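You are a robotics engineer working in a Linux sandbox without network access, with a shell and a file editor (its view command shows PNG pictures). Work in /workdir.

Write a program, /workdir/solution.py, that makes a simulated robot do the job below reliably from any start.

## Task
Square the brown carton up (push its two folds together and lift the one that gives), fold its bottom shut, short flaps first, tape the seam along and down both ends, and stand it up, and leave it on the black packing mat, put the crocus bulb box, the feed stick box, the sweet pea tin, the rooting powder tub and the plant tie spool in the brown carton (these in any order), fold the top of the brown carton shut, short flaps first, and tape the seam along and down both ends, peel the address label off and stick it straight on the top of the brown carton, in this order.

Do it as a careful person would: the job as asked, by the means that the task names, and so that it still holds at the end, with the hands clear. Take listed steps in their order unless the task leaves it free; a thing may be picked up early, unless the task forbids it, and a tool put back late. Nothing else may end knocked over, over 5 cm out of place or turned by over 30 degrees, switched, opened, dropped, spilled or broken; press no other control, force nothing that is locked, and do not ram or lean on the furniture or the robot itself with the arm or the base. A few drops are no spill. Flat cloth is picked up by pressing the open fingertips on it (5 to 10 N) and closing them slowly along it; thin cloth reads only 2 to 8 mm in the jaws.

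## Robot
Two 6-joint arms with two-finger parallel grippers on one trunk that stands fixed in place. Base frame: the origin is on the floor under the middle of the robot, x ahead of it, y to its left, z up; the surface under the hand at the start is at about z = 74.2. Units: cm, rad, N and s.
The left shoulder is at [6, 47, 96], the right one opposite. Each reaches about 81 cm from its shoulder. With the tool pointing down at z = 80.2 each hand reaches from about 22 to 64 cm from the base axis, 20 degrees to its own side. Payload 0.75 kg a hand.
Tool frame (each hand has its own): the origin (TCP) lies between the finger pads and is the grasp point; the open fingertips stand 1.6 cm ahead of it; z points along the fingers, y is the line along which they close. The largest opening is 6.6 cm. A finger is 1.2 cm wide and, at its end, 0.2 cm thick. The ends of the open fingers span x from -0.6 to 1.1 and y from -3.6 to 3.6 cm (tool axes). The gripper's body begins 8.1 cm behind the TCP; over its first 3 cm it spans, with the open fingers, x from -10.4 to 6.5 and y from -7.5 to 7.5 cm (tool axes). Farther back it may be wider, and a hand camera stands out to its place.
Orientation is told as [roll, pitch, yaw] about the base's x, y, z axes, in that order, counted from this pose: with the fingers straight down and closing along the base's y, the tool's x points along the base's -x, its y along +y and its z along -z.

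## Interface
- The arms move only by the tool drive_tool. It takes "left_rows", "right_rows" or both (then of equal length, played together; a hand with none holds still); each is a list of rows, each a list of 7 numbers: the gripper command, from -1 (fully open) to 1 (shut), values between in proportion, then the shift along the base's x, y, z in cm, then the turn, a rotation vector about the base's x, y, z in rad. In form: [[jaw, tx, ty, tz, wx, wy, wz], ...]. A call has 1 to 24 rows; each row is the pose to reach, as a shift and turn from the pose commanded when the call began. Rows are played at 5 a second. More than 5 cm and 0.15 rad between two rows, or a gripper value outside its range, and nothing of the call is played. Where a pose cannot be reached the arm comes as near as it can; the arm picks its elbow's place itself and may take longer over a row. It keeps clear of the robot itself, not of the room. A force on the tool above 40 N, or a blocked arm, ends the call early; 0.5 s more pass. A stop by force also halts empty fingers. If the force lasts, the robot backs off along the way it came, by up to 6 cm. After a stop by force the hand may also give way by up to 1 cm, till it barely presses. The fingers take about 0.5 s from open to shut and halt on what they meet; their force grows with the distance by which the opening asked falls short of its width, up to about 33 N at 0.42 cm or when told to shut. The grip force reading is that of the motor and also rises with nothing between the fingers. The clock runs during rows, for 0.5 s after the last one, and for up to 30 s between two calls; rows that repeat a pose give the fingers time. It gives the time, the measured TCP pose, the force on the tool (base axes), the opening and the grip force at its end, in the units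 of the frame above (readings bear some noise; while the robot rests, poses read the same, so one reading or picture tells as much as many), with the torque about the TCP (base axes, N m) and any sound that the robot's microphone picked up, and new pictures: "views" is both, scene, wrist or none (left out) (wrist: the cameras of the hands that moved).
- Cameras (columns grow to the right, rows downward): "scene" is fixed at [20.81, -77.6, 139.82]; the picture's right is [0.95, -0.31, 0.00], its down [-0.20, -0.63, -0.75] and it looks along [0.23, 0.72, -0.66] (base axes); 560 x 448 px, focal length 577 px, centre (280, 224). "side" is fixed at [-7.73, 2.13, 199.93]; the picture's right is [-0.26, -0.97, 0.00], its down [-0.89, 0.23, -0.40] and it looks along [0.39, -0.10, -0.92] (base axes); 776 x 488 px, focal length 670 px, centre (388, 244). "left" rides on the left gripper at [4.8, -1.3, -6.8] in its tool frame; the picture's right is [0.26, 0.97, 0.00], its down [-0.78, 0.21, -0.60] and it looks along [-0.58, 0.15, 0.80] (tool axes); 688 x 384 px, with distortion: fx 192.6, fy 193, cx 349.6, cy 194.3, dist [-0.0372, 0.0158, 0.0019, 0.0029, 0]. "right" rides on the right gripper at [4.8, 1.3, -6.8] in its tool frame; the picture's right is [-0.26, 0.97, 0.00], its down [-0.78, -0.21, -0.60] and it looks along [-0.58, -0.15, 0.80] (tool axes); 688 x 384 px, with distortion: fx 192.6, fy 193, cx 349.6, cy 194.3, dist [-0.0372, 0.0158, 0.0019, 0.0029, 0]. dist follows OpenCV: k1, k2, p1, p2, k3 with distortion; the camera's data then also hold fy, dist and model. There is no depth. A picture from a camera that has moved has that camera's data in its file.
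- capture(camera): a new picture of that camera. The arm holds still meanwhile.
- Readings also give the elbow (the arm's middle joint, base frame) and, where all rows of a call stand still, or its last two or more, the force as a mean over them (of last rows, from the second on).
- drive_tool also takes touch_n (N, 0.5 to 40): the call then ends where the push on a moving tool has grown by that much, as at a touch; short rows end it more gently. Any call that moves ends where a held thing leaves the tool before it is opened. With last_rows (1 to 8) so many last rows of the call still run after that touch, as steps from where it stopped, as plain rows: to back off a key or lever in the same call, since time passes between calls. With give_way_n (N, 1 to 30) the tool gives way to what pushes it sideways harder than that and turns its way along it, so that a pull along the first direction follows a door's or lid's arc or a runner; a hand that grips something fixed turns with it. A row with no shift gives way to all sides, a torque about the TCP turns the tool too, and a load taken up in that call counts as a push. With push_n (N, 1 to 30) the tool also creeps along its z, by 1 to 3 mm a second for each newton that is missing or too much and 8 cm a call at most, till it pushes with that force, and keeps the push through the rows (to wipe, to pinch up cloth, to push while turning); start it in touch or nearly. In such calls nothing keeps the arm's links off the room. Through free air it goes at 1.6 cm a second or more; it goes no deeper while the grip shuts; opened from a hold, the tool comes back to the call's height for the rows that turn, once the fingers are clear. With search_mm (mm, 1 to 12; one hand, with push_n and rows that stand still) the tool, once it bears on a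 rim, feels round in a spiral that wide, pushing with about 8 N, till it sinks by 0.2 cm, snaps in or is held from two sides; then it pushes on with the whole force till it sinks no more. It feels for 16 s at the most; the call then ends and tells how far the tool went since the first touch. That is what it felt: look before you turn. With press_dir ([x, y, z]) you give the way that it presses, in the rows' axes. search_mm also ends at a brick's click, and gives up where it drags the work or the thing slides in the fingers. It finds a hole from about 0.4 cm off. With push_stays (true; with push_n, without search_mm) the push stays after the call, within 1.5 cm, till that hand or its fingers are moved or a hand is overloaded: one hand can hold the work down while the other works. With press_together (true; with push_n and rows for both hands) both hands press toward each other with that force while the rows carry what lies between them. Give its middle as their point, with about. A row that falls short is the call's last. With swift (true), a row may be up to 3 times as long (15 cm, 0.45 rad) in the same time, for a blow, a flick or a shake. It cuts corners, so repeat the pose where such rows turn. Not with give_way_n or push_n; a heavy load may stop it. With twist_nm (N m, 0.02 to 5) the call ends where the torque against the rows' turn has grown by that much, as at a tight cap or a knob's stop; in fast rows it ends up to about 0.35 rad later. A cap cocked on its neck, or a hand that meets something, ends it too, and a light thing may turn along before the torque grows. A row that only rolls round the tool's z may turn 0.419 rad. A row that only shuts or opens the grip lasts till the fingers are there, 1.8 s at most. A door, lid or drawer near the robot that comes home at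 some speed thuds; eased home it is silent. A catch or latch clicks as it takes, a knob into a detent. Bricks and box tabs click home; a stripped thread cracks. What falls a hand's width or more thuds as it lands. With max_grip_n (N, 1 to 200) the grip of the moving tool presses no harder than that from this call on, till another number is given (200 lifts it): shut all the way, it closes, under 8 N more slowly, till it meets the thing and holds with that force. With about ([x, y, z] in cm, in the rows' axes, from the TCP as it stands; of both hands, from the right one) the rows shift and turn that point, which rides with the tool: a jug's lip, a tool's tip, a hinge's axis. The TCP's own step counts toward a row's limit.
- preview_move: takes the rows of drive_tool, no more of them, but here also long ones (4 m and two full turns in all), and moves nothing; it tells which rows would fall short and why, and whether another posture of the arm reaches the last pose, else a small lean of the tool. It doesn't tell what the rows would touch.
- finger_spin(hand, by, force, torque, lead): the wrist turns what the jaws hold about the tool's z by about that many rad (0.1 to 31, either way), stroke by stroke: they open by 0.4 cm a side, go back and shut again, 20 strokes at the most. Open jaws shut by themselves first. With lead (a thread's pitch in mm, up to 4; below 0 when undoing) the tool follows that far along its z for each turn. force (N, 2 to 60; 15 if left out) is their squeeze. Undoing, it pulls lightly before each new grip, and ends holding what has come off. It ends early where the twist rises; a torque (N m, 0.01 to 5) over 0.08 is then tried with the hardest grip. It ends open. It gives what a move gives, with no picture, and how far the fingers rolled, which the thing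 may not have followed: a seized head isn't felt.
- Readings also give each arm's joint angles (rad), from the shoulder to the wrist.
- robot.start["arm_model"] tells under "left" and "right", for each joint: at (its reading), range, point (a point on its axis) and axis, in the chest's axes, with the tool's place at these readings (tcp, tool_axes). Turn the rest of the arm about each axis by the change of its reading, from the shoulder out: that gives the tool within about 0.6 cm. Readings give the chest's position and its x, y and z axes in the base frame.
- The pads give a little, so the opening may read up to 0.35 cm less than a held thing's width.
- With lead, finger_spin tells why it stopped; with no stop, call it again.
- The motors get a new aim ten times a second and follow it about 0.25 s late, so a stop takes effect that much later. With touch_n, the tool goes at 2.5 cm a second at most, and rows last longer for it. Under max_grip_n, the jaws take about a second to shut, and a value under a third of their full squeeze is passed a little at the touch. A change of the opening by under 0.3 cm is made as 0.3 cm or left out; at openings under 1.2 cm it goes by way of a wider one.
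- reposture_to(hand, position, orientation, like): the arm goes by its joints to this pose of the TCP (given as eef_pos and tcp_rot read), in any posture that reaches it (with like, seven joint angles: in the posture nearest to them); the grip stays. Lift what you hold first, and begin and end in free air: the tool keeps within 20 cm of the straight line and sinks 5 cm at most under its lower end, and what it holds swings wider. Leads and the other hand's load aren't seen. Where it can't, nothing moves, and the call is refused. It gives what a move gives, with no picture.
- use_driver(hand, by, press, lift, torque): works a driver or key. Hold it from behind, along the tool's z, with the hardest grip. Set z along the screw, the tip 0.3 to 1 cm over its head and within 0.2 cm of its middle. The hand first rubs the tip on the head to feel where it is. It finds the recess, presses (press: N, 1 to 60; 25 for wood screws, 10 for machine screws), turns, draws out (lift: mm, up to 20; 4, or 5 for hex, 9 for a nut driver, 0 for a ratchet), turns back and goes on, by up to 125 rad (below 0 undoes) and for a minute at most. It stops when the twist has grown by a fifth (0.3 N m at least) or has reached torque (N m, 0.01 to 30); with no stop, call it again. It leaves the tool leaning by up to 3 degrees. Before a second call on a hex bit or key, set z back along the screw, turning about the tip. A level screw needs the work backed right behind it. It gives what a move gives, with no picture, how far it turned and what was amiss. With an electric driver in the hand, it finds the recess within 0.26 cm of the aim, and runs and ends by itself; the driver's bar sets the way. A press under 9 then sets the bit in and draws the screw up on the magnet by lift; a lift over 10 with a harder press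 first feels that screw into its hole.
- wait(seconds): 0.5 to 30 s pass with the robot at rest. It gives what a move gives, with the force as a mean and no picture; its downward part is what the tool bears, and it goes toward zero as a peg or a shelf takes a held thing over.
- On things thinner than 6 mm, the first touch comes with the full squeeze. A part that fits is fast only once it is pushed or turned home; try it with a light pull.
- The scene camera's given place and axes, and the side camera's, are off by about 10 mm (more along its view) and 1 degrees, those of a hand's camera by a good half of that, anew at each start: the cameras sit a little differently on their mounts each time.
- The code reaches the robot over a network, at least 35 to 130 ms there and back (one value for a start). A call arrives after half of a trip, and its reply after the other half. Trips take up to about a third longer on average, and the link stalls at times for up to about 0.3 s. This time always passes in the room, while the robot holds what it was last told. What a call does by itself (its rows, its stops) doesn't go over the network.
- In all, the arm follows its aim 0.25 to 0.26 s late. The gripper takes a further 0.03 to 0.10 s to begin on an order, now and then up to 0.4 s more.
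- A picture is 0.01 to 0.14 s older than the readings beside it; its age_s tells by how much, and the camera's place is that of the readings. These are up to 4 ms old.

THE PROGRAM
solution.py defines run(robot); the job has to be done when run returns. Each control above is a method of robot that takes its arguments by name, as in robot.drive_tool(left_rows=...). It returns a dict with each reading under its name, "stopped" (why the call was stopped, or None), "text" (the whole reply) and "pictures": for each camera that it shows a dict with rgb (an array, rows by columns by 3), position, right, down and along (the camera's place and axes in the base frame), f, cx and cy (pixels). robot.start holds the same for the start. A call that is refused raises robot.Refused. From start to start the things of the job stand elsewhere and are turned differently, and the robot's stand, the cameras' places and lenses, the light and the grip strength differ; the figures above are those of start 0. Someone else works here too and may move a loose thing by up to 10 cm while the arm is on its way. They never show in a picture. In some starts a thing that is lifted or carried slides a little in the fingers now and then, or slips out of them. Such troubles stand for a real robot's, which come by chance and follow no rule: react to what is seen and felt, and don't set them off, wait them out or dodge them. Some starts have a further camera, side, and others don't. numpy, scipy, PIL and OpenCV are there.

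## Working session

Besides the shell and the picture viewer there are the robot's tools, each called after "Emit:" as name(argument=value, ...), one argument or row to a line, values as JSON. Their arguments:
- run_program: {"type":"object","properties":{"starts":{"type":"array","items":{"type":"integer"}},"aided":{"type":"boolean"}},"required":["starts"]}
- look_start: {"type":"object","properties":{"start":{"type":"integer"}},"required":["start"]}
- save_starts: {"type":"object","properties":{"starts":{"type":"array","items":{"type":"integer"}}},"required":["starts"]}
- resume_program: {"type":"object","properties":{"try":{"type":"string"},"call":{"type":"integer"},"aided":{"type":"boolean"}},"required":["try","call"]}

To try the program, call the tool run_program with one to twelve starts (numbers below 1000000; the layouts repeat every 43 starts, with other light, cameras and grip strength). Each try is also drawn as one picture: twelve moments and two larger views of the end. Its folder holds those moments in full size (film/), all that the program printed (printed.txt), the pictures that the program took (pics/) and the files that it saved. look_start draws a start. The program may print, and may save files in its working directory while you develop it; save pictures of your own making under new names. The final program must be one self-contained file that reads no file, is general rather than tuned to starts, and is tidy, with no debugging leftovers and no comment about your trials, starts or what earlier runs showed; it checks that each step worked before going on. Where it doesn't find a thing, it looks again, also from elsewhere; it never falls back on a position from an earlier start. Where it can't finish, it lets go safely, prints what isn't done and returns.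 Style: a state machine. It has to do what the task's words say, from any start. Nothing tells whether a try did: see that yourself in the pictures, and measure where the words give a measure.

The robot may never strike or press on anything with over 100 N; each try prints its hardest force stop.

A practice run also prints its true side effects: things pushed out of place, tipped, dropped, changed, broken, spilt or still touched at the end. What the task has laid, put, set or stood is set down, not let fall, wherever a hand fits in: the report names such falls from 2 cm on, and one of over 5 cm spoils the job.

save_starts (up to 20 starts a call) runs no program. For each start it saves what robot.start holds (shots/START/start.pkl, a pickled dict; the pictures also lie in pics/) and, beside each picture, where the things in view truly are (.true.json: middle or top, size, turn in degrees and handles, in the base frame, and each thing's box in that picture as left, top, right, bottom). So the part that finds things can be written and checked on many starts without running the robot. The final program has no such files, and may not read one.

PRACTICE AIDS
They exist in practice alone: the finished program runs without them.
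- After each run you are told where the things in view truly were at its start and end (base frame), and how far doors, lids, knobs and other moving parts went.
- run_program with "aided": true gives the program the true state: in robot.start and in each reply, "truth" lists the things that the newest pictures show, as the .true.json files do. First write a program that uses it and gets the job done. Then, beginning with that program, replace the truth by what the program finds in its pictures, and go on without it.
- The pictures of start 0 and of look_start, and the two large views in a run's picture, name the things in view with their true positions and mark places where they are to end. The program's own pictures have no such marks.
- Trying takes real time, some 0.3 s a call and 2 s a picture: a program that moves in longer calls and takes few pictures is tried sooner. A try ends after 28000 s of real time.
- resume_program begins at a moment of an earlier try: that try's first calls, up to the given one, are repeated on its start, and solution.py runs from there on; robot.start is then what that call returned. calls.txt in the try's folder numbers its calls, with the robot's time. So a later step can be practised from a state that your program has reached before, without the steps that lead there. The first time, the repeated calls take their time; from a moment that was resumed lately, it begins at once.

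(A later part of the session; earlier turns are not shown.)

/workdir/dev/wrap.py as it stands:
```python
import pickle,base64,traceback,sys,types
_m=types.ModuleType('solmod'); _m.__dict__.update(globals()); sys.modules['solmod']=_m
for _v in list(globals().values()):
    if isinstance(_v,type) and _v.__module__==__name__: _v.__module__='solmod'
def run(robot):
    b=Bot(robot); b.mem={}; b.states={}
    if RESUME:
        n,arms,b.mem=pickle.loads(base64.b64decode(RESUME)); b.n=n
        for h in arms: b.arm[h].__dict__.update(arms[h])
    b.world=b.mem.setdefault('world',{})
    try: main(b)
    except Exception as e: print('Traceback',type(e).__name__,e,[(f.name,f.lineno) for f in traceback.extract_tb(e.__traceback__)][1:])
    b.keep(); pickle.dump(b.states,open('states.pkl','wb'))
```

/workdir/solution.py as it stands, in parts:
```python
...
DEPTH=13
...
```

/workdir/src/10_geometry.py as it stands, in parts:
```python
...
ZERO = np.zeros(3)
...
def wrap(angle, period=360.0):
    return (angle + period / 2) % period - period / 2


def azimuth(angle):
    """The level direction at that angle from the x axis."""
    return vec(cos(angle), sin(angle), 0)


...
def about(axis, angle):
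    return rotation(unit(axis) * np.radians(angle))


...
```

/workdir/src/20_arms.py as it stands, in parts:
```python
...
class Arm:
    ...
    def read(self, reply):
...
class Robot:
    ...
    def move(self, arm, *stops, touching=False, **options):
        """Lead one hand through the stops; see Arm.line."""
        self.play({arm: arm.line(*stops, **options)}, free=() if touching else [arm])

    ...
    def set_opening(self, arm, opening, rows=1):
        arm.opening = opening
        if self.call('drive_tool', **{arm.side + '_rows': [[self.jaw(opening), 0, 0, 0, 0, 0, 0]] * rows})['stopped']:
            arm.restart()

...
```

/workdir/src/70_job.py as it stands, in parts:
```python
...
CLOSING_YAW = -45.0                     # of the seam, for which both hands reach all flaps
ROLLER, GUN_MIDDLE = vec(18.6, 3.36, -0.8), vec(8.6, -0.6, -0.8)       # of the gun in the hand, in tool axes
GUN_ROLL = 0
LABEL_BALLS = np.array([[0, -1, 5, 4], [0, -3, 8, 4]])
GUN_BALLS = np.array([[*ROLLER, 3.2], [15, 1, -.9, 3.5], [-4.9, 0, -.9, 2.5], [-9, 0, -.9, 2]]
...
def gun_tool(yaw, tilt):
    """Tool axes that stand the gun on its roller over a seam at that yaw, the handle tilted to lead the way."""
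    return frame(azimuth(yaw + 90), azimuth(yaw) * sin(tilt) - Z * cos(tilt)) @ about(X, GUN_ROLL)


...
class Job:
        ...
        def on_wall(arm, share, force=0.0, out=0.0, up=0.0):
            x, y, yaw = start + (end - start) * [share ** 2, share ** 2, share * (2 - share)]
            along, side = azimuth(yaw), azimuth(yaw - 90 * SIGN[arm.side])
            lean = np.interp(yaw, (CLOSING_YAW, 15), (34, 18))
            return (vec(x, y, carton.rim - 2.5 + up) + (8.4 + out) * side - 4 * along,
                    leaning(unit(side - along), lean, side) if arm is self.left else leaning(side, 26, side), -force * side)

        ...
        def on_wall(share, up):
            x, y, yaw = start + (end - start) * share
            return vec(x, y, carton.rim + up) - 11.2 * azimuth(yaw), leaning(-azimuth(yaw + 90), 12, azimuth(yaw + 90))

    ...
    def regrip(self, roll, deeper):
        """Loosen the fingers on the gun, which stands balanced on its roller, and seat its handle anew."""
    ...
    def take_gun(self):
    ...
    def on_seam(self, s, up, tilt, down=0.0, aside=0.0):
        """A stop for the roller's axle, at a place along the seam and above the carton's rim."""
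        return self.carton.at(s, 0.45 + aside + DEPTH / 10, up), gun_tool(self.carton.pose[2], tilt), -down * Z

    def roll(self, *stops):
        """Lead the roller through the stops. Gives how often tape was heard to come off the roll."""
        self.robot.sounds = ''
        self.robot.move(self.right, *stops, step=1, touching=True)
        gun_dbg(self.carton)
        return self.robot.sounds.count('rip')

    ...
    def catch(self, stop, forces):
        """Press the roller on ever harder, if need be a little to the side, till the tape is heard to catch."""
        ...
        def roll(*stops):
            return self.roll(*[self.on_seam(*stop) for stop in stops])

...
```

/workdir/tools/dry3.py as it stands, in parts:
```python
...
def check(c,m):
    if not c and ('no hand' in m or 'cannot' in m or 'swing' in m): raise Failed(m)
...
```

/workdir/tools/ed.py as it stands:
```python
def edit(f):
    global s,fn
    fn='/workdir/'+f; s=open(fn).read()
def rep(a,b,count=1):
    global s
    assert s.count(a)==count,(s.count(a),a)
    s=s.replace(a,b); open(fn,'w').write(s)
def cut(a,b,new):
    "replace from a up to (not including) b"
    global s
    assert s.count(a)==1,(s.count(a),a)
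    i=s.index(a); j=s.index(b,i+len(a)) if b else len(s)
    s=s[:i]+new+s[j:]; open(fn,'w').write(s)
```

```bash
cd /workdir; sed -n 660,980p src/70_job.py
```

```text
        self.park(self.left)
        self.pick_up(right, thing, grip)
        across, up, roll = SLOTS[thing.name]
        slot = vec(*carton.at(0, across)[:2], carton.pose[2], FLOOR_Z + up)
        self.set_down(*astride(thing, slot, 0, grip[1], roll)[:2], up=20 - up)
        self.goods.pop(0)
        return 'pack' if self.goods else 'fold_short_flaps'

    # ------------------------------------------------------------------------ taping

    def rolling_up(self):
        """Stops for the roller's lower end while the gun, which is too heavy to lift flat, rolls upright on it."""
        lying, upright = frame(-Z, self.gun.axes[:, 0]), gun_tool(CLOSING_YAW, 24) @ about(X, 5)
        shares = np.linspace(self.handle_roll() / 87, 1, 16)
        tools = [between((ZERO, lying), (ZERO, upright), share)[1] for share in shares]
        aside = np.clip(35 + self.gun.pose[1] - self.carton.pose[1], 0, 6) * np.clip(4 * (shares - shares[0]), 0, 1)
        pressed = 0.7 * np.clip(np.arange(15, -1, -1) / 4, 0, 1)
        return [(at_height(self.gun.pose, TABLE_Z + 0.1 + 1.2 * norm(tool[:2, 2]) - down) - way * Y, tool)
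                for tool, way, down in zip(tools, aside, pressed)]

    def handle_roll(self):
        """By how much the hand must roll at the gun's handle for the forearm to stay within its range."""
        def spare(roll):
            return min(0.05, margin(self.right.true.inverse(*self.at_handle(roll=roll), bend=-1)))
        return max((10.5, 12, 14, 16, 18), key=spare)

    def at_handle(self, up=0.0, ahead=0.0, roll=None):
        axes, roll = self.gun.axes, (roll or self.handle_roll()) + 0.3 * up
        return at_height(self.gun.pose, 76.1 + up) + axes @ vec(ahead - 18.6, 3.36, 0), axes @ about(X, roll) @ frame(-Z, X)

    def bend_right_wrist(self, bend):
        """Swing the wrist over to its other bend, at a place with free air all round."""
        tools = {1: DOWN, -1: about(X, 20) @ frame(-Z, X)}
        for place in (vec(36, -48, 95), vec(34, -54, 98), vec(38, -52, 101)):
            if self.right.bend != bend:
                self.robot.travel({self.right: Goal(place, tools[-bend], self.right.opening, ZERO)})
                with suppress(Failed):
                    self.robot.reposture(self.right, place, tools[bend], bend)
        check(self.right.bend == bend, 'the right wrist does not swing over')

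    def hover_over_gun(self):
        for up in (17, 21, 15, 19):
            before = self.gun.pose
            self.robot.travel({self.right: Goal(*self.at_handle(up, 4), FULL_WIDTH, ZERO)})
            views = self.eyes.look('right')
            seen = self.gun.track(views) or self.see(self.gun, views + self.eyes.look('scene'))
            self.note(self.gun)
            if seen and norm((self.gun.pose - before) * [1, 1, 0.2]) < 3:
                return
        raise Failed('the tape gun is not to be seen')

    def regrip(self, roll, deeper):
        """Loosen the fingers on the gun, which stands balanced on its roller, and seat its handle anew."""
        robot, right = self.robot, self.right
        robot.set_opening(right, 2.9)
        right.point, right.load = ROLLER * [1, 0, 1], (0.001, ZERO)
        robot.move(right, (right.wanted + deeper * azimuth(CLOSING_YAW + 90), gun_tool(CLOSING_YAW, 24) @ about(X, roll)), step=0.5, touching=True)
        robot.set_opening(right, 0, rows=2)
        right.point = ROLLER + 2.9 * Z

    def take_gun(self):
        robot, right = self.robot, self.right
        self.bend_right_wrist(-1)
        self.hover_over_gun()
        robot.move(right, self.at_handle(6), opening=4.3)
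        robot.move(right, self.at_handle(), step=1.2)
        robot.settle(right)
        robot.set_opening(right, 0, rows=2)
        dbg('gun')
        self.in_hand = right, self.gun, None
        check(1.6 < right.width < 3.3, 'the tape gun is not in the hand')
        del robot.room[self.gun.name]
        right.point, right.load = ROLLER + 2.9 * Z, (0.003, ZERO)
        robot.move(right, *self.rolling_up(), touching=True)
        self.regrip(0, DEPTH / 10)
        right.load, right.carried = (0.005, GUN_MIDDLE), GUN_BALLS
        robot.shift(right, 4.7 * Z)
        dbg('up')
        check(abs(right.width - 2.15) < 0.35, 'the tape gun sits askew in the hand')

    def put_gun_back(self):
        robot, right = self.robot, self.right
        stops = self.rolling_up()[::-1]
        robot.travel({right: Goal(stops[0][0] + 6.7 * Z, stops[0][1], 0, ROLLER + 2.9 * Z)})
        robot.move(right, (stops[0][0] + 1.2 * Z,), step=1.5)
        right.load = (0.003, ZERO)
        robot.move(right, *stops, touching=True)
        right.empty_hand()
        right.point = ZERO
        robot.move(right, self.at_handle(), step=1, touching=True)
        robot.set_opening(right, 4.3, rows=2)
        self.in_hand = None
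        self.note(self.gun)
        robot.move(right, self.at_handle(7))
        self.bend_right_wrist(1)

    def on_seam(self, s, up, tilt, down=0.0, aside=0.0):
        """A stop for the roller's axle, at a place along the seam and above the carton's rim."""
        return self.carton.at(s, 0.45 + aside + DEPTH / 10, up), gun_tool(self.carton.pose[2], tilt), -down * Z

    def roll(self, *stops):
        """Lead the roller through the stops. Gives how often tape was heard to come off the roll."""
        self.robot.sounds = ''
        self.robot.move(self.right, *stops, step=1, touching=True)
        gun_dbg(self.carton)
        return self.robot.sounds.count('rip')

    def feel_end(self, end, up, tilt):
        """Creep up to an end wall till the roller is held back. Gives where along the seam it first touched."""
        robot, right, lags = self.robot, self.right, []
        robot.move(right, *[self.on_seam(end * s, up, tilt) for s in (15, 14.2)], step=0.5, touching=True)
        for s in np.arange(13.9, 10, -0.3):
            robot.move(right, self.on_seam(end * s, up, tilt), touching=True)
            lags.append(end * (right.at - right.wanted) @ self.carton.e)
            if lags[-1] > np.median(lags) + 0.45:
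                print('#lags', s, np.round(np.array(lags) * 10).astype(int))
                return s + lags[-1] - np.median(lags)
        raise Failed('the roller finds no end wall')

    def catch(self, stop, forces):
        """Press the roller on ever harder, if need be a little to the side, till the tape is heard to catch."""
        for aside in (0, -1.3, 1.3):
            for force in forces:
                if self.roll(stop(force, aside), stop(force, aside)):
                    self.carton.pose[:2] += aside * self.carton.n[:2]
                    return force
            self.roll(stop(0, aside), stop(-1.5, aside))
        raise Failed('the tape does not catch')

    def tape_end(self, end, heights, tilt):
        """Stick the tape to an end wall in one push, for each push twists the gun in the fingers."""
        carton = self.carton
        carton.pose[:2] += end * (self.feel_end(end, heights[0], tilt) - 12.4) * carton.e[:2]

        def on_wall(force, aside=0.0, share=0.0):
            return (*self.on_seam(end * 12.4, np.interp(share, (0, 1), heights), tilt, 0, aside)[:2], -end * force * carton.e)

        force = self.catch(on_wall, np.arange(3.4, 6.5, 0.6)) if end > 0 else 3.5
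        check(any(self.roll(*[on_wall(force + more + 0.6 * share, 0, share) for share in np.linspace(0, 1, 6)])
                  for more in (0.5, 1.5, 2.5)), 'the tape does not stick to an end wall')
        self.roll(on_wall(0, 0, 1))

    def tape_seam(self):
        """Lay the tape up one end wall, along the seam and down the other wall, and tear it off over the blade."""
        robot, left, right, carton = self.robot, self.left, self.right, self.carton

        def roll(*stops):
            return self.roll(*[self.on_seam(*stop) for stop in stops])

        def steepest(s, tilts):
            return max(tilts, key=lambda tilt: min(1.0, robot.clearance(right, Goal(*self.on_seam(s, -4.2, tilt)[:2], 0, ROLLER), ['carton'])))

        hold, side = carton.at(1, 4, 0.55), azimuth(carton.pose[2] + 122)
        first, last = steepest(15, range(-50, -5, 5)), steepest(-15, range(67, 57, -3))
        dbg('tilt %d %d' % (first, last))
        robot.travel({right: Goal(*self.on_seam(15, -4, first)[:2], 0, ROLLER)})
        robot.settle(right)
        self.tape_end(1, (-3.1, 0.6), first)
        roll((14.1, 0.8, first), (14.1, 3.5, -15), (9.5, 3.5, -10), (9.4, 2.3, -10))
        self.catch(lambda force, aside: self.on_seam(9.4, 1.8, -10, force, aside), [8])
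        rips = roll((3, 1.8, -5, 8))
        check(norm(right.at - right.wanted) < 1.5, 'the roller does not get round the corner')
        robot.move(left, (None, None, ZERO), (left.wanted + 3 * Z - carton.e,))
        robot.travel({left: Goal(hold + 7 * side + 2.5 * Z, leaning(side, 58, -Z), 0)})
        rips += roll((-3.5, 1.8, 10, 8), (-9, 1.7, 25, 8))
        robot.move(left, (hold + 1.5 * Z,))
        robot.move(left, (hold, None, -16 * Z), touching=True)
        rips += roll((-12.3, 1.4, 30, 6), (-13.6, 1, 36, 5), (-14.4, 0.2, 50), (-14.8, -0.5, last))
        check(rips > 3, 'the tape does not stick along the seam')
        self.tape_end(-1, (-0.6, -3.7), last)
        roll((-19, -4, 45), (-22, 5, 23))
        check('snap' in robot.sounds, 'the tape is not cut')

    # ------------------------------------------------------------------------ the label

    def slide_over(self):
        """Slide the carton to the left of the mat, out of the way to the label."""
        self.locate(self.carton)
        self.slide_carton(vec(*self.mat.pose[:2], 0) + vec(-1, 11, 15))
        return 'put_label_on'

    def put_label_on(self):
        """Peel the label off by its free end, lay it along the seam, pin it with the left hand and let go."""
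        robot, left, right, carton, label = self.robot, self.left, self.right, self.carton, self.label
        self.locate(label, [right])
        self.bend_right_wrist(-1)
        ahead = label.axes[:, 0]
        pinch = at_height(label.centre - 3.6 * ahead, label.base + label.size[2] - 0.15)
        tool = max((label_tool(label.pose[2], dip) for dip in (22, 28, 34)),
                   key=lambda tool: min(0.8, robot.clearance(right, Goal(pinch - 2 * ahead, tool, 3), ['feeder', 'label'])))
        robot.travel({right: Goal(pinch - 5 * ahead + Z, tool, 3), left: self.on_label(3, 8, 8, 0)})
        robot.move(right, (pinch - 2.5 * ahead,), step=1.5)
        robot.settle(right)
        robot.move(right, (pinch,), step=0.7, touching=True)
        robot.set_opening(right, 0, rows=2)
        good_dbg('pinched', right, label, 'right')
        robot.move(right, *[(pinch - back * ahead + up * Z,) for back, up in ((6, 6), (10, 9), (10, 14))], step=0.8)
        good_dbg('peeled', right, label, 'right', 'scene')
        right.carried = LABEL_BALLS
        robot.travel({right: Goal(carton.at(-1.5, 0, 12), label_tool(carton.pose[2]), 0)}, speed=0.5)
        robot.move(right, (carton.at(-1.5, 0, 8.4),), step=1.5)
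        robot.settle(right)
        good_dbg('over', right, label, 'right', 'left')
        check(not label.track(self.eyes.look('scene')), 'the label is still on its feeder')
        robot.rows_per_call = 8
        robot.move(right, *[(carton.at(s, 0, up),) for s, up in ((-1.5, 5.4), (-2.6, 3.4), (-3.4, 1.6))], step=0.7)
        good_dbg('laid', right, label, 'left')
        robot.move(left, self.on_label(3, 0, 2.5)[:2])
        robot.move(left, (carton.at(3, 0, 0.5),), (None, None, -8 * Z), step=1, touching=True)
        robot.set_opening(right, 1.3, rows=2)
        right.empty_hand()
        robot.move(right, (carton.at(-8.4, 0, 1.6),), step=0.6, touching=True)
        robot.move(right, (carton.at(-12, 0, 8),), (carton.at(-14, -5, 14),))
        good_dbg('out', right, label, 'left')
        label.pose, label.base = carton.pose[:3].copy(), carton.rim + 0.4 - label.size[2]
        return 'press_label'

    def on_label(self, s, n, up, opening=3.2):
        carton = self.carton
        return Goal(carton.at(s, n, up), leaning(carton.n, 42, -carton.n), opening)

    def press_label(self):
        """Dab the label down all over with the left fingertips."""
        robot, left, carton, label = self.robot, self.left, self.carton, self.label
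        robot.move(left, (None, None, ZERO), (left.wanted + 2 * Z,))
        robot.move(left, self.on_label(3, 0, 3)[:2], opening=3.2)
        before = label.centre
        for along, across in product((3.2, -3.2), (0, 2.7, -2.7)):
            place = at_height(before, carton.rim + 0.5) + label.axes @ vec(along, across, 0)
            robot.move(left, (place + 2 * Z,), (place,), (None, None, -8 * Z), step=1.5, touching=True)
            robot.move(left, (None, None, ZERO), (place + 2.5 * Z,), step=1.5)
            good_dbg('dab', left, label)
        self.locate(label, [left])
        check(norm(label.centre - before) < 1.3, 'the label is not pressed down all over')
        check(abs(wrap(label.pose[2] - carton.pose[2], 180)) < 8, 'the label is not straight')
        return 'done'

    # ------------------------------------------------------------------------ troubles

    def draw_back(self, arm):
        """Bring a hand out of touch, the way it came and up."""
        with suppress(Failed):
            self.robot.move(arm, (None, None, ZERO), touching=True)
        if arm.width > 0.2 and not (self.in_hand and self.in_hand[0] is arm):
            self.robot.set_opening(arm, max(arm.width, 4))
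        for way in (2 * Z - arm.tool[:, 2], Z, -arm.tool[:, 2]):
            try:
                return self.robot.shift(arm, unit(way) * np.clip(97 - arm.wanted[2], 0.1, 12), step=1.5)
            except Failed:
                continue

    def free_hands(self):
        """Draw the hands back, and put what one of them holds back where it was."""
        for arm in self.right, self.left:
            self.draw_back(arm)
        if self.in_hand:
            arm, thing, taken = self.in_hand
            if thing is self.gun and arm.width > 1:
                self.put_gun_back()
            elif arm.width > 1:
                self.set_down(*taken, width=arm.width)
            self.in_hand = None
            arm.empty_hand()
            self.note(thing)
        if self.label.base == TABLE_Z:
            self.bend_right_wrist(1)
            self.park(self.left, self.right)
            for arm in self.robot.arms:
                self.robot.reposture(arm, arm.p + Z, arm.tool, 1)

    def step(self, state):
        """Run a state and give the next one. After a trouble, free the hands and try again."""
        for self.attempt in range(TRIES):
            try:
                return getattr(self, state)()
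            except Failed as trouble:
                print('%s: %s' % (state, trouble))
            for _ in range(2):
                with suppress(Failed):
                    self.free_hands()
                    break
        raise Failed('it did not work in %d tries' % TRIES)


def run(robot):
    job, state = Job(robot), 'survey'
    try:
        while state != 'done':
            state = job.step(state)
    except (Failed, robot.Refused) as trouble:
        print('Not done: %s and all after it (%s).' % (state.replace('_', ' '), trouble))
```

```bash
cd /workdir; cat src/20_arms.py; cat tmp/look.py; cat mk; cat tools/ed.py
```

```text
# ---------------------------------------------------------------------------- arm control

STIFFNESS = vec(86, 265, 227, 70, 75, 15)                   # of the joints, N m / rad
FRICTION = {'left': vec(.0051, .0098, .0083, .0025, .0022, .006),       # by which they trail, rad
            'right': vec(.0062, .0062, .0098, .0025, .0022, .003)}
SAG = {'left': vec(.007, .002, .009, .001), 'right': vec(.0005, -.0005, .006, .0027)}
SOFTNESS = vec(1, 1, 1, 3.3, 3, 3)
ROW_SHIFT, ROW_TURN = 4.9, 0.147

Goal = namedtuple('Goal', 'place tool opening point', defaults=(FULL_WIDTH, TIP))


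class Arm:
    """One arm: where it truly is, where it should be, and the command that brings it there.

    The arm is built a little differently from what the robot is told, sags, and trails by friction.
    All poses here are true ones; only `aim`, the pose last commanded, is in the robot's own terms.
    """

    def __init__(self, side, reply):
        self.side = side
        self.told, self.true = Linkage(side), Linkage(side)
        self.bias = np.zeros(6)         # what is left of the trailing, learned in free air
        self.drift = np.zeros(6)        # the way each joint last went, -1 to 1
        self.point = TIP                # of the tool: places and forces are told for it
        self.empty_hand()
        self.read(reply)
        self.opening = self.width
        self.restart()

    def empty_hand(self):
        self.load, self.carried = (0.0, ZERO), np.zeros((0, 4))

    def read(self, reply):
        def reading(name):
            return np.array(reply[self.side + '_' + name], float)
        tool = Rotation.from_euler('xyz', reading('tcp_rot')).as_matrix() @ DOWN
        coarse = np.delete(reading('joint angles'), 2)
        fine = self.told.inverse(reading('eef_pos'), tool, coarse)
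        self.q = fine if fine is not None and norm(fine - coarse) < 0.05 else coarse
        self.p, self.tool = self.true.forward(self.q)
        self.width, self.grip = float(reading('gripper_width')), float(reading('gripper_force'))
        self.push = norm(reading('contact_force'))

    def restart(self, aim=None):
        """Go on from where the arm stands, under a command that may be only roughly known."""
        self.aim, self.unsure = aim or self.told.forward(self.q), aim is None
        self.goal, self.goal_q, self.force = (self.p, self.tool), self.q.copy(), ZERO
        self.drift = np.zeros(6)

    def correct(self, change):
        """Take in a change of the joints' offsets and of the shoulder's place and axes."""
        true = self.true
        true.offset, true.shoulder = true.offset + change[:6], true.shoulder + change[6:9]
        true.axes = rotation(change[9:]) @ true.axes
        (self.p, self.tool), self.goal = true.forward(self.q), true.forward(self.goal_q)

    def learn(self):
        """Put down to the model whatever the arm, resting in free air, is off its goal."""
        error = self.q - self.goal_q
        if self.unsure:
            self.aim = self.told.forward(self.told.inverse(*self.aim, self.q) + error)
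        else:
            self.bias = self.bias + error
        self.goal_q, self.unsure = self.q.copy(), False

    @property
    def bend(self):
        return np.sign(self.goal_q[4])

    @property
    def at(self):
        return self.p + self.tool @ self.point

    @property
    def wanted(self):
        return self.goal[0] + self.goal[1] @ self.point

    def posture(self, p, tool, bend=None):
        q = self.true.posture(p, tool, bend or self.bend, spare=0.012)
        if q is None:
            raise Unreachable('the %s arm cannot reach %s' % (self.side, p.round()))
        return q

    def sag(self, q):
        p, tool, axes, places = self.true.chain(q)
        masses = np.array([places[2], places[3], places[3] + 10 * tool[:, 2],
                           places[3] + 10 * tool[:, 0], p + tool @ self.load[1]])
        levers = (np.cross(masses[:, None] - places, -Z) * axes).sum(2) / 30
        levers[0, 2:] = levers[1, 3:] = 0
        return SOFTNESS * (np.r_[SAG[self.side], self.load[0]] @ levers)

    def softness(self, way):
        """How far the tool's point yields that way to one newton."""
        return ((way @ self.true.jacobian(self.goal_q, self.point)[:3]) ** 2 / STIFFNESS).sum() / 100

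    def line(self, *stops, step=3.0, opening=None):
        """Rows (opening, TCP, axes, force) that lead the tool's point straight through the stops.

        A stop is (place, axes, force); what is None or left out stays as it was.
        """
        opening = self.opening if opening is None else opening
        old, point, rows = (self.wanted, self.goal[1], self.force), self.point, []
        for stop in stops:
            new = [was if now is None else now for was, now in zip(old, (*stop, None, None))]
            turn = norm(rotvec_of(new[1] @ old[1].T))
            count = int(max((norm(new[0] - old[0]) + turn * norm(point)) / step, turn / 0.1,
                            norm(new[2] - old[2]) / 4) - 1e-6) + 1
            for share in np.arange(1, count + 1) / count:
                place, tool = between(old, new, share)
                rows.append((opening, place - tool @ point, tool, old[2] + (new[2] - old[2]) * share))
            old = new
        return rows

    def commands(self, rows):
        """For each row the pose to command, and the arm's state after it."""
        q, drift, bias, result = self.goal_q, self.drift, self.bias, []
        for opening, p, tool, force in rows:
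            last, q = q, self.true.inverse(p, tool, q)
            if margin(q) < 0:
                raise Unreachable('the %s arm cannot reach %s' % (self.side, p.round()))
            drift = np.clip(drift + (q - last) / 0.0015, -1, 1)
            bias = bias * np.exp(-norm(q - last) / 1.2)
            press = self.true.jacobian(q, self.point)[:3].T @ force / 100 / STIFFNESS
            aim = self.told.forward(q - bias - self.sag(q) + FRICTION[self.side] * drift + press)
            result.append(dict(aim=aim, opening=opening, goal=(p, tool), goal_q=q, drift=drift, bias=bias,
                               force=force))
        return result


class Robot:
    """The two arms, moved in true coordinates."""

    def __init__(self, link):
        self.link = link
        self.left, self.right = self.arms = [Arm(side, link.start) for side in SIGN]
        self.room = {}                  # obstacles by name
        self.rows_per_call = 24
        self.sounds = ''

    def other(self, arm):
        return self.left if arm is self.right else self.right

    def call(self, control, **arguments):
        try:
            reply = getattr(self.link, control)(**arguments)
        except self.link.Refused as refusal:
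            reply = self.link.wait(seconds=0.5)
            for arm in self.arms:
                arm.read(reply)
                arm.restart()
            raise Failed('a call was refused (%s)' % refusal)
        if 'left_eef_pos' in reply:
            for arm in self.arms:
                arm.read(reply)
        self.sounds += str(reply.get('heard') or '')
        return reply

    def play(self, paths, free=()):
        """Play rows on one or both arms. `free` names those that end in free air."""
        length = max(map(len, paths.values()))
        plans = [arm.commands(rows + rows[-1:] * (length - len(rows))) for arm, rows in paths.items()]
        steps, last = [], [arm.aim for arm in paths]
        for states in zip(*plans):
            count = 1 + int(max(max(norm(state['aim'][0] - was[0]) / ROW_SHIFT,
                                    norm(rotvec_of(state['aim'][1] @ was[1].T)) / ROW_TURN)
                                for state, was in zip(states, last)))
            steps += [[dict(state, aim=between(was, state['aim'], k / count)) for state, was in zip(states, last)]
                      for k in range(1, count + 1)]
            last = [state['aim'] for state in states]
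        for first in range(0, len(steps), self.rows_per_call):
            batch = dict(zip(paths, zip(*steps[first:first + self.rows_per_call])))
            reply = self.call('drive_tool', **{arm.side + '_rows': [
                [self.jaw(state['opening']), *(state['aim'][0] - arm.aim[0]).tolist(),
                 *rotvec_of(state['aim'][1] @ arm.aim[1].T).tolist()] for state in states]
                for arm, states in batch.items()})
            for arm, states in batch.items():
                vars(arm).update(states[-1])
            if reply['stopped'] or any('out of reach' in key for key in reply):
                for arm in paths:
                    arm.restart()
                raise Failed('an arm was stopped (%s)' % (reply['stopped'] or 'out of reach'))
        for arm in free:
            arm.learn()

    @staticmethod
    def jaw(opening):
        return float(np.clip(1 - 2 * opening / FULL_WIDTH, -1, 1))

    def move(self, arm, *stops, touching=False, **options):
        """Lead one hand through the stops; see Arm.line."""
        self.play({arm: arm.line(*stops, **options)}, free=() if touching else [arm])

    def move_both(self, stops, touching=False, **options):
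        """Lead both hands through their stops, which the function `stops` gives for an arm."""
        self.play({arm: arm.line(*stops(arm), **options) for arm in self.arms}, free=() if touching else self.arms)

    def shift(self, arm, way, **options):
        self.move(arm, (arm.wanted + way, None, ZERO), **options)

    def settle(self, *arms, within=0.12, times=2):
        """Correct what the arms, in free air, are still off their goals."""
        for _ in range(times):
            off = [arm for arm in arms if norm(arm.at - arm.wanted) > within]
            if off:
                self.play({arm: [(arm.opening, *arm.goal, arm.force)] for arm in off}, free=off)

    def feel(self, arms, way, reach):
        """Lead the hands on in small steps till each, having begun to move, is held back."""
        going = set()
        for _ in range(int(reach / 0.2)):
            before = {arm: arm.at for arm in arms}
            self.play({arm: arm.line((arm.wanted + 0.2 * way,)) for arm in arms})
            progress = {arm: (arm.at - before[arm]) @ way for arm in arms}
            arms = [arm for arm in arms
                    if progress[arm] > 0.07 or (arm.wanted - arm.at) @ way < (0.2 if arm in going else 0.6)]
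            going.update(arm for arm in arms if progress[arm] > 0.12)
            if not arms:
                return
        raise Failed('a hand feels nothing where it should')

    def rise(self, arm, height):
        """Raise a hand by so much in ever smaller steps, so that no joint has to turn back, and let it rest there."""
        level = arm.at[2] + height
        for _ in range(8):
            if level - arm.at[2] > 0.06:
                self.move(arm, (arm.wanted + 0.7 * (level - arm.at[2]) * Z,), touching=True)
        arm.learn()
        arm.goal = arm.p, arm.tool

    def set_opening(self, arm, opening, rows=1):
        arm.opening = opening
        if self.call('drive_tool', **{arm.side + '_rows': [[self.jaw(opening), 0, 0, 0, 0, 0, 0]] * rows})['stopped']:
            arm.restart()

    def wait(self, seconds):
        self.call('wait', seconds=seconds)

    def reposture(self, arm, p, tool, bend):
        """Swing the arm by its joints to a pose, with the wrist bent the given way."""
        q = arm.posture(p, tool, bend)
        aim = arm.told.forward(q - arm.sag(q))
        self.call('reposture_to', hand=arm.side, position=aim[0].tolist(), like=np.insert(q, 2, 0).tolist(),
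                  orientation=Rotation.from_matrix(aim[1] @ DOWN).as_euler('xyz').tolist())
        arm.restart(aim)
        arm.bias = arm.q - q

    def planner(self, arm, opening, other_q=None, skip=()):
        other = self.other(arm)
        other_q = other.goal_q if other_q is None else other_q
        return Planner(arm.true, np.vstack([hand_balls(opening), arm.carried]),
                       [solid for name, solid in self.room.items() if name not in skip],
                       arm_balls(other.true, other_q, np.vstack([hand_balls(other.width), other.carried])))

    def clearance(self, arm, goal, skip=()):
        """How far the arm would be from all obstacles at a goal; far below zero if that is out of reach."""
        q = arm.true.posture(goal.place - goal.tool @ goal.point, goal.tool, arm.bend)
        return -99.0 if q is None else self.planner(arm, goal.opening, skip=skip).clearance([q])[0, :-1].min()

    def travel(self, goals, speed=1.0):
        """Bring hands to {arm: Goal} round all obstacles, together where that is safe."""
        paths, balls = {}, []
        ends = {arm: arm.posture(place - tool @ point, tool) for arm, (place, tool, _, point) in goals.items()}
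        for arm in sorted(goals, key=lambda arm: -min(5, self.planner(arm, FULL_WIDTH).clearance([ends[arm]])[0, -1])):
            opening, arm.point = goals[arm][2:]
            planner = self.planner(arm, max(arm.width, opening), ends[self.other(arm)] if paths else None)
            way = timed(arm.true, planner.route(arm.goal_q, ends[arm]), speed)
            paths[arm] = [(opening, *arm.true.forward(q), ZERO) for q in way]
            balls.append([arm_balls(arm.true, q, planner.hand) for q in way])
        together = False
        if len(balls) == 2:
            gaps = [ball_gap(*(b[min(k, len(b) - 1)] for b in balls)) for k in range(max(map(len, balls)))]
            together = min(gaps) > min(6, gaps[0] - 0.2, gaps[-1] - 0.2)
        for part in [paths] if together else [{arm: rows} for arm, rows in paths.items()]:
            self.play(part, free=part)


def x_ends(self,name):
    robot,c=self.robot,self.carton; ims=[]
    for arm,s in ((self.right,1),(self.left,-1))[bool(self.in_hand):]:
        t=c.at(11.3*s,0,-3); goals=[]
        for dip,turn,roll,d in product((30,45,20,55),(0,30,-30),(-X,-Z,Y,-Y,X),(20,25)):
            sight=-(s*azimuth(c.pose[2]+turn)*cos(dip)+Z*sin(dip))
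            g=Goal(t-d*sight,frame(sight,roll)@about(Y,15),point=self.eyes.mounts[arm.side][0])
            if robot.clearance(arm,g)>2.5: goals.append(g); break
        if not goals: print('no view',s); ims.append(np.zeros((300,300,3),np.uint8)); continue
        try: robot.travel({arm:goals[0]})
        except Failed as e: print('no view',e); ims.append(np.zeros((300,300,3),np.uint8)); continue
        v=self.eyes.look(arm.side)[0]
        u,w=v.pixels(t[None])[0].astype(int); im=cv2.copyMakeBorder(v.rgb[:,:,::-1].copy(),200,200,200,200,0)
        ims.append(cv2.resize(im[w+115:w+285,u+115:u+285],(300,300),interpolation=cv2.INTER_CUBIC))
    cv2.imwrite(name,np.hstack(ims))
_pga=Job.put_gun_away
def put_gun_away(self):
    nxt=_pga(self); x_ends(self,'ends_%s.png'%('bottom' if nxt=='turn_over' else 'top')); return nxt
Job.put_gun_away=put_gun_away
def x_seal(self):
    self.attempt=0
    try: self.seal()
    except Failed as e:
        print('FAILED',e)
        for arm in self.right,self.left: self.draw_back(arm)
    else: self.robot.move(self.left, (None, None, ZERO), (self.left.wanted + 6 * self.carton.n + 5 * Z,))
    if self.in_hand: self.robot.travel({self.right:Goal(*self.on_seam(22,8,-10)[:2],0,ROLLER)})
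    LINK.capture(camera='scene'); x_ends(self,'ends.png')
    return 'done'
def in_hand():
    LINK.capture(camera='right'); g=T('red tape gun'); R=JOB.right
    if not g: return '-'
    h=(vec(*g['handles'][0])-R.p)@R.tool; c=(vec(*g['centre'])-R.p)@R.tool; d=c-h
    return 'h%s c%s lean %.1f w%.2f'%(h,c,np.degrees((d[2]-0.23)/9.35),R.width)
_tg=Job.take_gun
def take_gun(self):
    _tg(self); print('#%d inhand'%LINK.n,in_hand(),'roll',self.handle_roll())
Job.take_gun=take_gun
_os=Job.tape_end
def tape_end(self,end,heights,tilt):
    if end>0: print('#%d inhand'%LINK.n,in_hand())
    _os(self,end,heights,tilt)
Job.tape_end=tape_end
#!/usr/bin/env python3
# mk [-r RUN[,RUN] STATE[:k]|CALL] [NAME=value ...] [files...]
import sys,pickle,os,py_compile,glob
os.chdir('/workdir'); a=sys.argv[1:]; res={}
if a and a[0]=='-r':
    for run in sorted(r for p in a[1].split(',') for r in glob.glob('runs/%s*'%p)):
        if not os.path.exists(run+'/states.pkl'): continue
        S=pickle.load(open(run+'/states.pkl','rb')); name,_,k=a[2].partition(':')
        hits=[n for n,v in S.items() if v[0]==name or str(n)==name]
        for n in (hits if k=='*' else hits[int(k or 0):int(k or 0)+1]): res[S[n][1]]=S[n][2]; print(run[5:],n,end='; ')
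    a=a[3:]
opt=dict(COUNT=999,STOP=None,FIRST=None,SIDE=False,QUIET=False,DUMP=False,ARMS='lr',FLAPS='')
for x in a:
    if '=' in x: k,v=x.split('=',1); opt[k]=int(v) if v.isdigit() else v
src=''.join(open(f).read() for f in sorted(glob.glob('src/*.py'))+[x for x in a if '=' not in x])
src+='\n'+''.join('%s=%r\n'%kv for kv in opt.items())+'RESUME=%r\n'%res+open('dev2/wrap.py').read()
open('solution.py','w').write(src); py_compile.compile('solution.py',doraise=True)
def edit(f):
    global s,fn
    fn='/workdir/'+f; s=open(fn).read()
def rep(a,b,count=1):
    global s
    assert s.count(a)==count,(s.count(a),a)
    s=s.replace(a,b); open(fn,'w').write(s)
def cut(a,b,new):
    "replace from a up to (not including) b"
    global s
    assert s.count(a)==1,(s.count(a),a)
    i=s.index(a); j=s.index(b,i+len(a)) if b else len(s)
    s=s[:i]+new+s[j:]; open(fn,'w').write(s)
```

```bash
cd /workdir; cat dev2/wrap.py; cat tools/lg.py tools/last.py; python3 tools/lg.py 183 57 | cut -c1-220 | tail -70
```

```text
# ======== development wrapper
import pickle,base64,traceback,sys,types,zlib,time
np.set_printoptions(suppress=True,linewidth=220,precision=1)
_m=types.ModuleType('solmod'); sys.modules['solmod']=_m
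TIMES=[]
class Link:
    def __init__(s,r,n=0):
        s.r=r; s.n=n; s.start=dict(r.start); s.Refused=r.Refused; s.truth=r.start.get('truth') or []; s.clock=r.start['clock']; s.last=r.start; s.known={}
        if not SIDE and 'pictures' in s.start: s.start['pictures']={k:v for k,v in s.start['pictures'].items() if k!='side'}
    def __getattr__(s,name):
        if name.startswith('__'): raise AttributeError(name)
        def f(**kw):
            t0=time.time(); c0=s.clock
            try: rep=getattr(s.r,name)(**kw)
            finally: TIMES.append((s.n+1,name,round(c0,1),round(time.time()-t0,1)))
            s.n+=1; s.clock=rep.get('clock',s.clock)
            if 'left_eef_pos' in rep: s.last=rep
            s.truth=rep.get('truth') or s.truth
            watch(s)
            if rep.get('stopped'): print('  #%d STOP'%s.n,str(rep['stopped'])[:110])
            for k in rep:
                if 'out of reach' in k: print('  #%d REACH'%s.n,k[:5],str(rep[k])[:150])
            if rep.get('heard'): print('  #%d heard'%s.n,str(rep['heard']).replace('rip, ','r')[:80])
            return rep
        return f
    def __reduce__(s): return (int,())
MOVERS=('centre_flat_carton','press_folds','bend_over','stand_on_top','turn_over','swing_round','slide_over')
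def watch(s):
    fs=[f.name for f in traceback.extract_stack()[2:-2]]; fs=[f for f in fs if hasattr(Job,f) or f in ('travel','settle','set_opening')]; fs=[f for f in fs if f!='step']
    held=JOB.in_hand[1].name if 'JOB' in globals() and JOB.in_hand else '?'
    for t in s.truth:
        n=t['name']
        if 'centre' not in t or 'carton ' in n: continue
        p=vec(*t['centre'],t.get('yaw',0),t.get('tilt',0)); q=s.known.get(n)
        if q is None: s.known[n]=p; continue
        d=p-q; d[3]=wrap(d[3])
        if norm(d[:3])>0.9 or abs(d[3])>6 or abs(d[4])>8:
            s.known[n]=p
            inside=hasattr(JOB.carton,'rim') and n!='brown carton' and norm(p[:2]-JOB.carton.pose[:2])<9 and 'set_down' not in fs
            if held in n or inside or (n=='brown carton' and any(f in MOVERS for f in fs) and 'travel' not in fs) or ('label' in n and 'put_label_on' in fs): continue
            print('  #%d MOVED'%s.n,n,'by',d,'in','>'.join(fs[-3:]))
def T(name):
    for t in LINK.truth:
        if t['name']==name: return t
def carton_truth():
    o=[]
    for t in LINK.truth:
        n=t['name']
        if n=='brown carton': o.append('_%s y%.0f t%.0f'%(vec(*t['centre']),t['yaw'],t['tilt']))
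        elif 'now' in t and (not FLAPS or 'wall' in n or FLAPS in n): o.append('%s%d'%(''.join(w[0] for w in n.split()[2:]),t['now']))
    return ' '.join(sorted(o))
def dbg(tag='',*cams):
    for c in cams: LINK.capture(camera=c)
    if QUIET: return
    print('#%d'%LINK.n,tag,*['%s%s F%s w%.1f'%(a.side[0],a.at-a.wanted,np.round(LINK.last[a.side+'_contact_force']).astype(int),a.width) for a in JOB.robot.arms if a.side[0] in ARMS],carton_truth())
def good_dbg(tag,arm,thing,*cams):
    if QUIET>1: return
    for c in cams[:0 if QUIET else 9]: LINK.capture(camera=c)
    t=T(thing.name); c=JOB.carton; s=''
    if t:
        d=vec(*t['centre'])-arm.at; s='rel%s z%.1f yaw%.0f tilt%.0f'%(d,t['centre'][2],t['yaw'],t['tilt'])
        if hasattr(c,'rim'): k=vec(*t['centre'])-c.at(); s+=' sn%s'%vec(k@c.e,k@c.n)
    print('#%d'%LINK.n,tag,arm.side[0],arm.at-arm.wanted,'w%.2f'%arm.width,s)
def gun_dbg(carton,cam='right'):
    if QUIET: return
    LINK.capture(camera='scene'); LINK.capture(camera=cam); R=JOB.right; e,n,c=carton.e,carton.n,carton.at(); d=R.at-c; g=T('red tape gun'); tr=''
    if g:
        v=vec(*g['handles'][0])-g['centre']; th=np.degrees(np.arctan2(-v@e,v[2]))-10.2; p=g['centre']+gun_tool(carton.pose[2],th)@about(X,-GUN_ROLL)@vec(14.15,5.05,0)-c; w=unit(v); side=np.degrees(np.arcsin(w@n)); tr=vec(p@e,p@n-15*(w@n),p[2],th,side,g['yaw'],g['tilt'])
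        open('gun.txt','a').write(repr((LINK.n,g,T('brown carton'),R.p.tolist(),R.tool.tolist(),carton.pose.tolist(),carton.rim))+'\n')
        if T('brown carton'):
            t=T('brown carton'); ee=azimuth(t['yaw']); cc=vec(*t['centre'])-7.67*np.cross(Z,ee)*(1 if carton.rim<90 else -1); ee=ee*np.sign(ee@e); k=c+tr[0]*e+tr[1]*n-cc; tr=vec(k@ee,k@np.cross(Z,ee),*tr[2:5])
    print('#%d'%LINK.n,vec(d@e,d@n,d[2]),'rel',tr,'F',np.round(np.array(LINK.last['right_contact_force'])@carton.axes).astype(int),'w%.2f'%R.width,true_carton(carton))
def true_carton(carton):
    t=T('brown carton')
    if not t: return ''
    e=azimuth(t['yaw']); c=vec(*t['centre'])-7.67*np.cross(Z,e)*(1 if carton.rim<90 else -1); d=c-carton.at()
    return 'carton off %s'%vec(d@carton.e,d@carton.n,wrap(t['yaw']-carton.pose[2],180))
def overlay(views,shapes,name):
    ims=[]
    for v in views:
        im=v.rgb[:,:,::-1].copy(); im[~v.open]=im[~v.open]*0.7+np.array([60,0,0]); pts=[]
        for faces in shapes:
            for P in faces[0]:
                for a,b in zip(P,np.roll(P,1,0)):
                    L=a+(b-a)*np.linspace(0,1,8)[:,None]; L=L[v.homogeneous(L)[:,2]>1]
                    if len(L)>1:
                        uv=v.pixels(L); uv=uv[np.abs(uv).max(1)<3000]; pts.append(uv)
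                        if len(uv)>1: cv2.polylines(im,[(uv*16).astype(np.int32)],False,(0,0,255),1,cv2.LINE_AA,4)
        c=np.median(np.vstack(pts),0) if pts else np.array([300,200]); x=int(np.clip(c[0]-190,0,im.shape[1]-380)); y=int(np.clip(c[1]-170,0,im.shape[0]-340))
        ims.append(im[y:y+340,x:x+380])
    cv2.imwrite(name,np.hstack(ims))
_track=Thing.track
def track(s,views,guess=None,spread=1.0,**k):
    g=vec(*(s.pose if guess is None else guess)); _r=s.refine; Q=[]
    def refine(*a,**kw): Q.append(_r(*a,**kw)); return Q[-1]
    s.refine=refine
    try: ok=_track(s,views,guess,spread,**k)
    finally: del s.refine
    if STATE!='survey':
        p,q=Q[-1]; print('#%d see %s'%(LINK.n,s.name),p,'q%.1f'%q,'moved %.1f'%norm((p-g)[:2]),(true_carton(s) if hasattr(s,'rim') else '')+carton_truth() if s.name=='carton' else T(s.name) and (T(s.name)['centre'],T(s.name).get('yaw'),T(s.name).get('tilt')))
        overlay(views,s.shapes(p[None]),'fit%03d_%s.png'%(LINK.n,s.name.split()[0]))
        if DUMP:
            for v in views: v.colours=None
            pickle.dump((views,s,g,p,LINK.truth),open('fit%03d.pkl'%LINK.n,'wb'))
    return ok
Thing.track=track
_m.__dict__.update(globals())
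for _v in list(globals().values()):
    if isinstance(_v,type) and _v.__module__==__name__: _v.__module__='solmod'
def key_of(rep): return tuple(np.round([rep['clock'],*rep['left_eef_pos'],*rep['right_eef_pos']],1))
def run(robot):
    global LINK,JOB,STATE
    stdout=sys.stdout; sys.stdout=open('log.txt','w',buffering=1)
    states={}; LINK=Link(robot); STATE='survey'; t0=time.time()
    if robot.start['clock']>0.5:
        key=min(RESUME,key=lambda k:sum(abs(a-b)*w for a,b,w in zip(k,key_of(robot.start),[0.1]+[1]*6)))
        assert abs(key[0]-robot.start['clock'])<15,'wrong call'
        LINK.n,STATE,JOB=pickle.loads(zlib.decompress(base64.b64decode(RESUME[key]))); JOB.robot.link=LINK; STATE=FIRST or STATE
    else: JOB=Job(LINK)
    try:
        while True:
            states[LINK.n]=(STATE,key_of(dict(LINK.last,clock=LINK.clock)),base64.b64encode(zlib.compress(pickle.dumps((LINK.n,STATE,JOB)))).decode())
            if STATE=='done' or (STATE==STOP and len(states)>1) or len(states)>COUNT: break
            print('== #%d t%.0f r%.0f'%(LINK.n,LINK.clock,time.time()-t0),STATE)
            STATE=globals()[STATE](JOB) if STATE.startswith('x_') else JOB.step(STATE) if hasattr(JOB,'step') else getattr(JOB,STATE)()
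    except Exception as e: print('Traceback',type(e).__name__,e,[(f.name,f.lineno) for f in traceback.extract_tb(e.__traceback__)][1:])
    print('end #%d t%.0f real %.0f'%(LINK.n,LINK.clock,time.time()-t0)); pickle.dump(states,open('states.pkl','wb')); pickle.dump((t0,time.time(),TIMES),open('times.pkl','wb'))
    sys.stdout.close(); sys.stdout=stdout
    print(time.strftime('%H:%M:%S',time.gmtime(t0)),*[l[:150] for l in open('log.txt') if not l.startswith(('#','==','  #'))],sep=' ',end='')
"""lg.py RUN START [from_call] [to_call] [regex]: compact log"""
import sys,re
run,st=sys.argv[1:3]; a=int(sys.argv[3]) if len(sys.argv)>3 else 0; b=int(sys.argv[4]) if len(sys.argv)>4 else 99999; pat=sys.argv[5] if len(sys.argv)>5 else ''
n=0
for l in open('runs/%s_start%s/log.txt'%(run,st)):
    m=re.match(r'[= ]*#(\d+)',l)
    if m: n=int(m[1])
    if not a<=n<=b: continue
    if pat and l.startswith('#') and not re.search(pat,l): continue
    l=re.sub(r' [bflr]bf(-?[0-2]|8[89]|9[01])\b','',l); l=re.sub(r' (bw|lw|rw)(8[5-9]|9[0-5])\b','',l); l=re.sub(r' +',' ',l).replace('[ ','[').replace(' ]',']').replace('carton off','off').replace('. ',' ').replace('.]',']').replace('-0 ','0 ').replace('; the commanded pose is now the measured one','')
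    print(l.rstrip()[:200])
import sys,glob,subprocess
n=int(sys.argv[1]); pat=sys.argv[2] if len(sys.argv)>2 else ''
runs=sorted(glob.glob('/workdir/runs/*_start*'),key=lambda r:(int(r.split('/')[-1].split('_')[0]),r))
for r in runs[-n:]:
    a,b=r.split('/')[-1].split('_start'); print('--',a,b)
    print(subprocess.run(['python3','tools/lg.py',a,b,'0','99999',pat],capture_output=True,text=True,cwd='/workdir').stdout,end='')
== #161 t264 r0 x_seal
#164 right down l[-0.5 -0.6 0.2] F[0 2 1] w0.0 r[-0.3 -0.2 -0.3] F[1 1 14] w6.5 _[44.7 -5.9 86.8] y137 t90 rbf93
 #165 MOVED brown carton by [-0.8 -0.6 0 1 0] in seal>fold_long_flaps
#165 down l[-1.2 -0.3 -0.5] F[0 -3 13] w0.0 r[-0.3 -0.2 -0.3] F[1 0 13] w6.5 _[44.5 -5.9 86.8] y138 t90 rbf93
#169 held l[0.1 0.3 0.5] F[0 1 20] w6.6 r[0.1 -0.1 -0.2] F[4 4 1] w6.6 _[44.6 -5.9 86.8] y138 t90 rbf94
#174 see carton [39.7 -11.7 -44.1 -1.3 90 90 108.9 90] q1.2 moved 0.1 off [-0.3 -0.1 2.1]_[44.6 -5.9 86.8] y138 t90 btf7 rbf94 rtf0
#178 see tape gun [62 -50.7 4.2] q1.7 moved 0.0 None
#183 gun l[-0.1 0.1 0.5] F[0 2 20] w6.6 r[0 -0.1 -0] F[4 1 0] w2.6 _[44.6 -5.9 86.8] y138 t90 rbf94
#189 up l[-0.1 0.1 0.5] F[0 1 20] w6.6 r[-0.3 0.3 -0.7] F[0 -1 -9] w1.9 _[44.6 -5.9 86.8] y138 t90 rbf94
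#189 inhand h[-4.6 0.2 -0.8] c[4.7 -1.5 -0.8] lean -1.4 w1.92 roll 10.5
#190 tilt -50 67 l[-0.1 0.1 0.5] F[0 1 20] w6.6 r[-0.3 0.3 -0.7] F[0 -1 -9] w1.9 _[44.6 -5.9 86.8] y138 t90 rbf94 rtf0
#193 inhand h[-4.1 0.3 -0.8] c[5.3 -1.5 -1] lean -2.4 w1.92
#lags 12.099999999999996 [-1 -1 -1 -1 0 3 6]
#205 [12.2 1.7 -3.4] rel [12.3 0.9 -4 -49.7 0.7] F [-1 -3 -4] w1.92 off [-0.7 0 2.1]
#208 [12.2 1.7 -3.2] rel [12.3 0.9 -4 -49.3 0.7] F [-2 -5 -4] w1.95 off [-0.7 0 2.1]
#211 [12.2 1.7 -3.2] rel [12.3 0.9 -4 -49.3 0.7] F [-1 -5 -3] w1.95 off [-0.7 0 2.1]
#214 [12.2 1.7 -3.2] rel [12.3 0.9 -4 -49.3 0.7] F [1 -2 -4] w1.95 off [-0.7 0 2.1]
 #215 heard rip
#217 [12.1 1.7 -3] rel [12.4 0.9 -4.1 -48.6 0.8] F [2 -2 -6] w1.95 off [-0.7 0 2.1]
 #218 heard rip
#220 [11.8 1.5 0.4] rel [12.3 0.6 -1.2 -48.3 1.6] F [5 -1 -10] w1.98 off [-0.7 0 2.1]
#223 [12.2 1.6 0] rel [12.7 0.9 -1.5 -46.9 0.8] F [1 -1 -9] w1.98 off [-0.7 0 2.1]
#227 [9.3 1.7 2.4] rel [9.9 1.4 1.7 -8.9 -1.3] F [2 1 0] w1.92 off [-0.7 0 2.1]
 #228 heard rip
#230 [9.5 1.8 1.9] rel [9.7 1.3 1.4 -9.3 -0.8] F [1 2 8] w1.92 off [-0.6 -0.1 2.1]
 #231 heard rrip
#233 [3.5 1.6 1.8] rel [3.4 0.8 1.4 -5.5 0.5] F [2 5 5] w1.95 off [-0.7 0 2.1]
 #236 heard rrrip
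#238 [-8.9 1.8 1.8] rel [-8 1.1 1.5 25.8 0.1] F [4 -6 4] w1.92 off [-0.7 0.3 2.1]
 #241 heard rip
#243 [-14.9 1.6 -0.6] rel [-14.1 1 -0.7 67 -0.4] F [6 -5 -2] w1.92 off [-0.7 0.4 2.1]
#lags 12.399999999999997 [-1 0 3 6 7 9]
 #251 heard rip
#253 [-12.5 1.5 -3.3] rel [-12.9 -0.1 -4.4 65.2 1.7] F [-6 1 0] w2.01 off [-0.2 0.4 2.1]
#256 [-12.5 1.4 -3.8] rel [-13 -0.3 -5.1 63.9 2.1] F [2 -2 -1] w2.01 off [-0.2 0.4 2.1]
 #257 heard snap
#260 [-21.9 1.7 4.1] rel [-22.5 2 3.4 21.2 -1.3] F [-1 1 -9] w1.98 off [-0.2 0.4 2.1]
end #266 t399 real 107
```

```bash
cd /workdir; cat > tmp/e.py <<'EOF'
exec(open('tools/ed.py').read()); edit('src/70_job.py')
rep("GUN_ROLL = 0\n","")
rep(" @ about(X, GUN_ROLL)","")
cut("    def regrip(self, roll, deeper):","    def take_gun(self):",'''    def regrip(self):
        """Loosen the fingers on the gun, which stands balanced on its roller, and take its handle deeper and flush."""
        robot, right = self.robot, self.right
        robot.set_opening(right, 2.9)
        right.point, right.load = ROLLER * [1, 0, 1], (0.001, ZERO)
        robot.move(right, (right.wanted + 1.3 * azimuth(CLOSING_YAW + 90), gun_tool(CLOSING_YAW, 24)), step=0.5, touching=True)
        robot.set_opening(right, 0, rows=2)
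        right.point = ROLLER + 2.9 * Z

''')
rep("self.regrip(0, DEPTH / 10)","self.regrip()")
rep("0.45 + aside + DEPTH / 10","0.9 + aside")
cut("        force = self.catch(on_wall, np.arange(3.4","        self.roll(on_wall(0, 0, 1))",'''        def stroke(force):
            return self.roll(*[on_wall(force + 0.6 * share, 0, share) for share in np.linspace(0, 1, 6)])

        if end > 0:
            self.roll(self.on_seam(13.1, heights[0], tilt), on_wall(0))
            stroke(self.catch(on_wall, np.arange(2.8, 6.5, 0.6)) + 0.5)
        else:
            check(any(map(stroke, (4, 5, 6))), 'the tape does not stick to the far wall')
''')
rep('"""Stick the tape to an end wall in one push, for each push twists the gun in the fingers."""','"""Stick the tape to an end wall, no harder than it takes, for the push twists the gun in the fingers."""')
edit('dev2/wrap.py'); rep("@about(X,-GUN_ROLL)","")
EOF
python3 tmp/e.py; ./mk -r 172 'seal:*' COUNT=2 SIDE=1 tmp/look.py
```

```text
172_start45 211; 172_start49 145; 172_start49 488; 172_start51 146; 172_start51 496; 172_start55 169; 172_start55 516; 172_start57 161; 172_start59 162; 172_start59 584; 172_start60 152; 172_start61 177; 172_start61 518; 172_start62 162; 172_start63 163; 172_start63 571; 172_start64 195; 172_start64 585; 172_start65 171; 172_start65 515; 
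```

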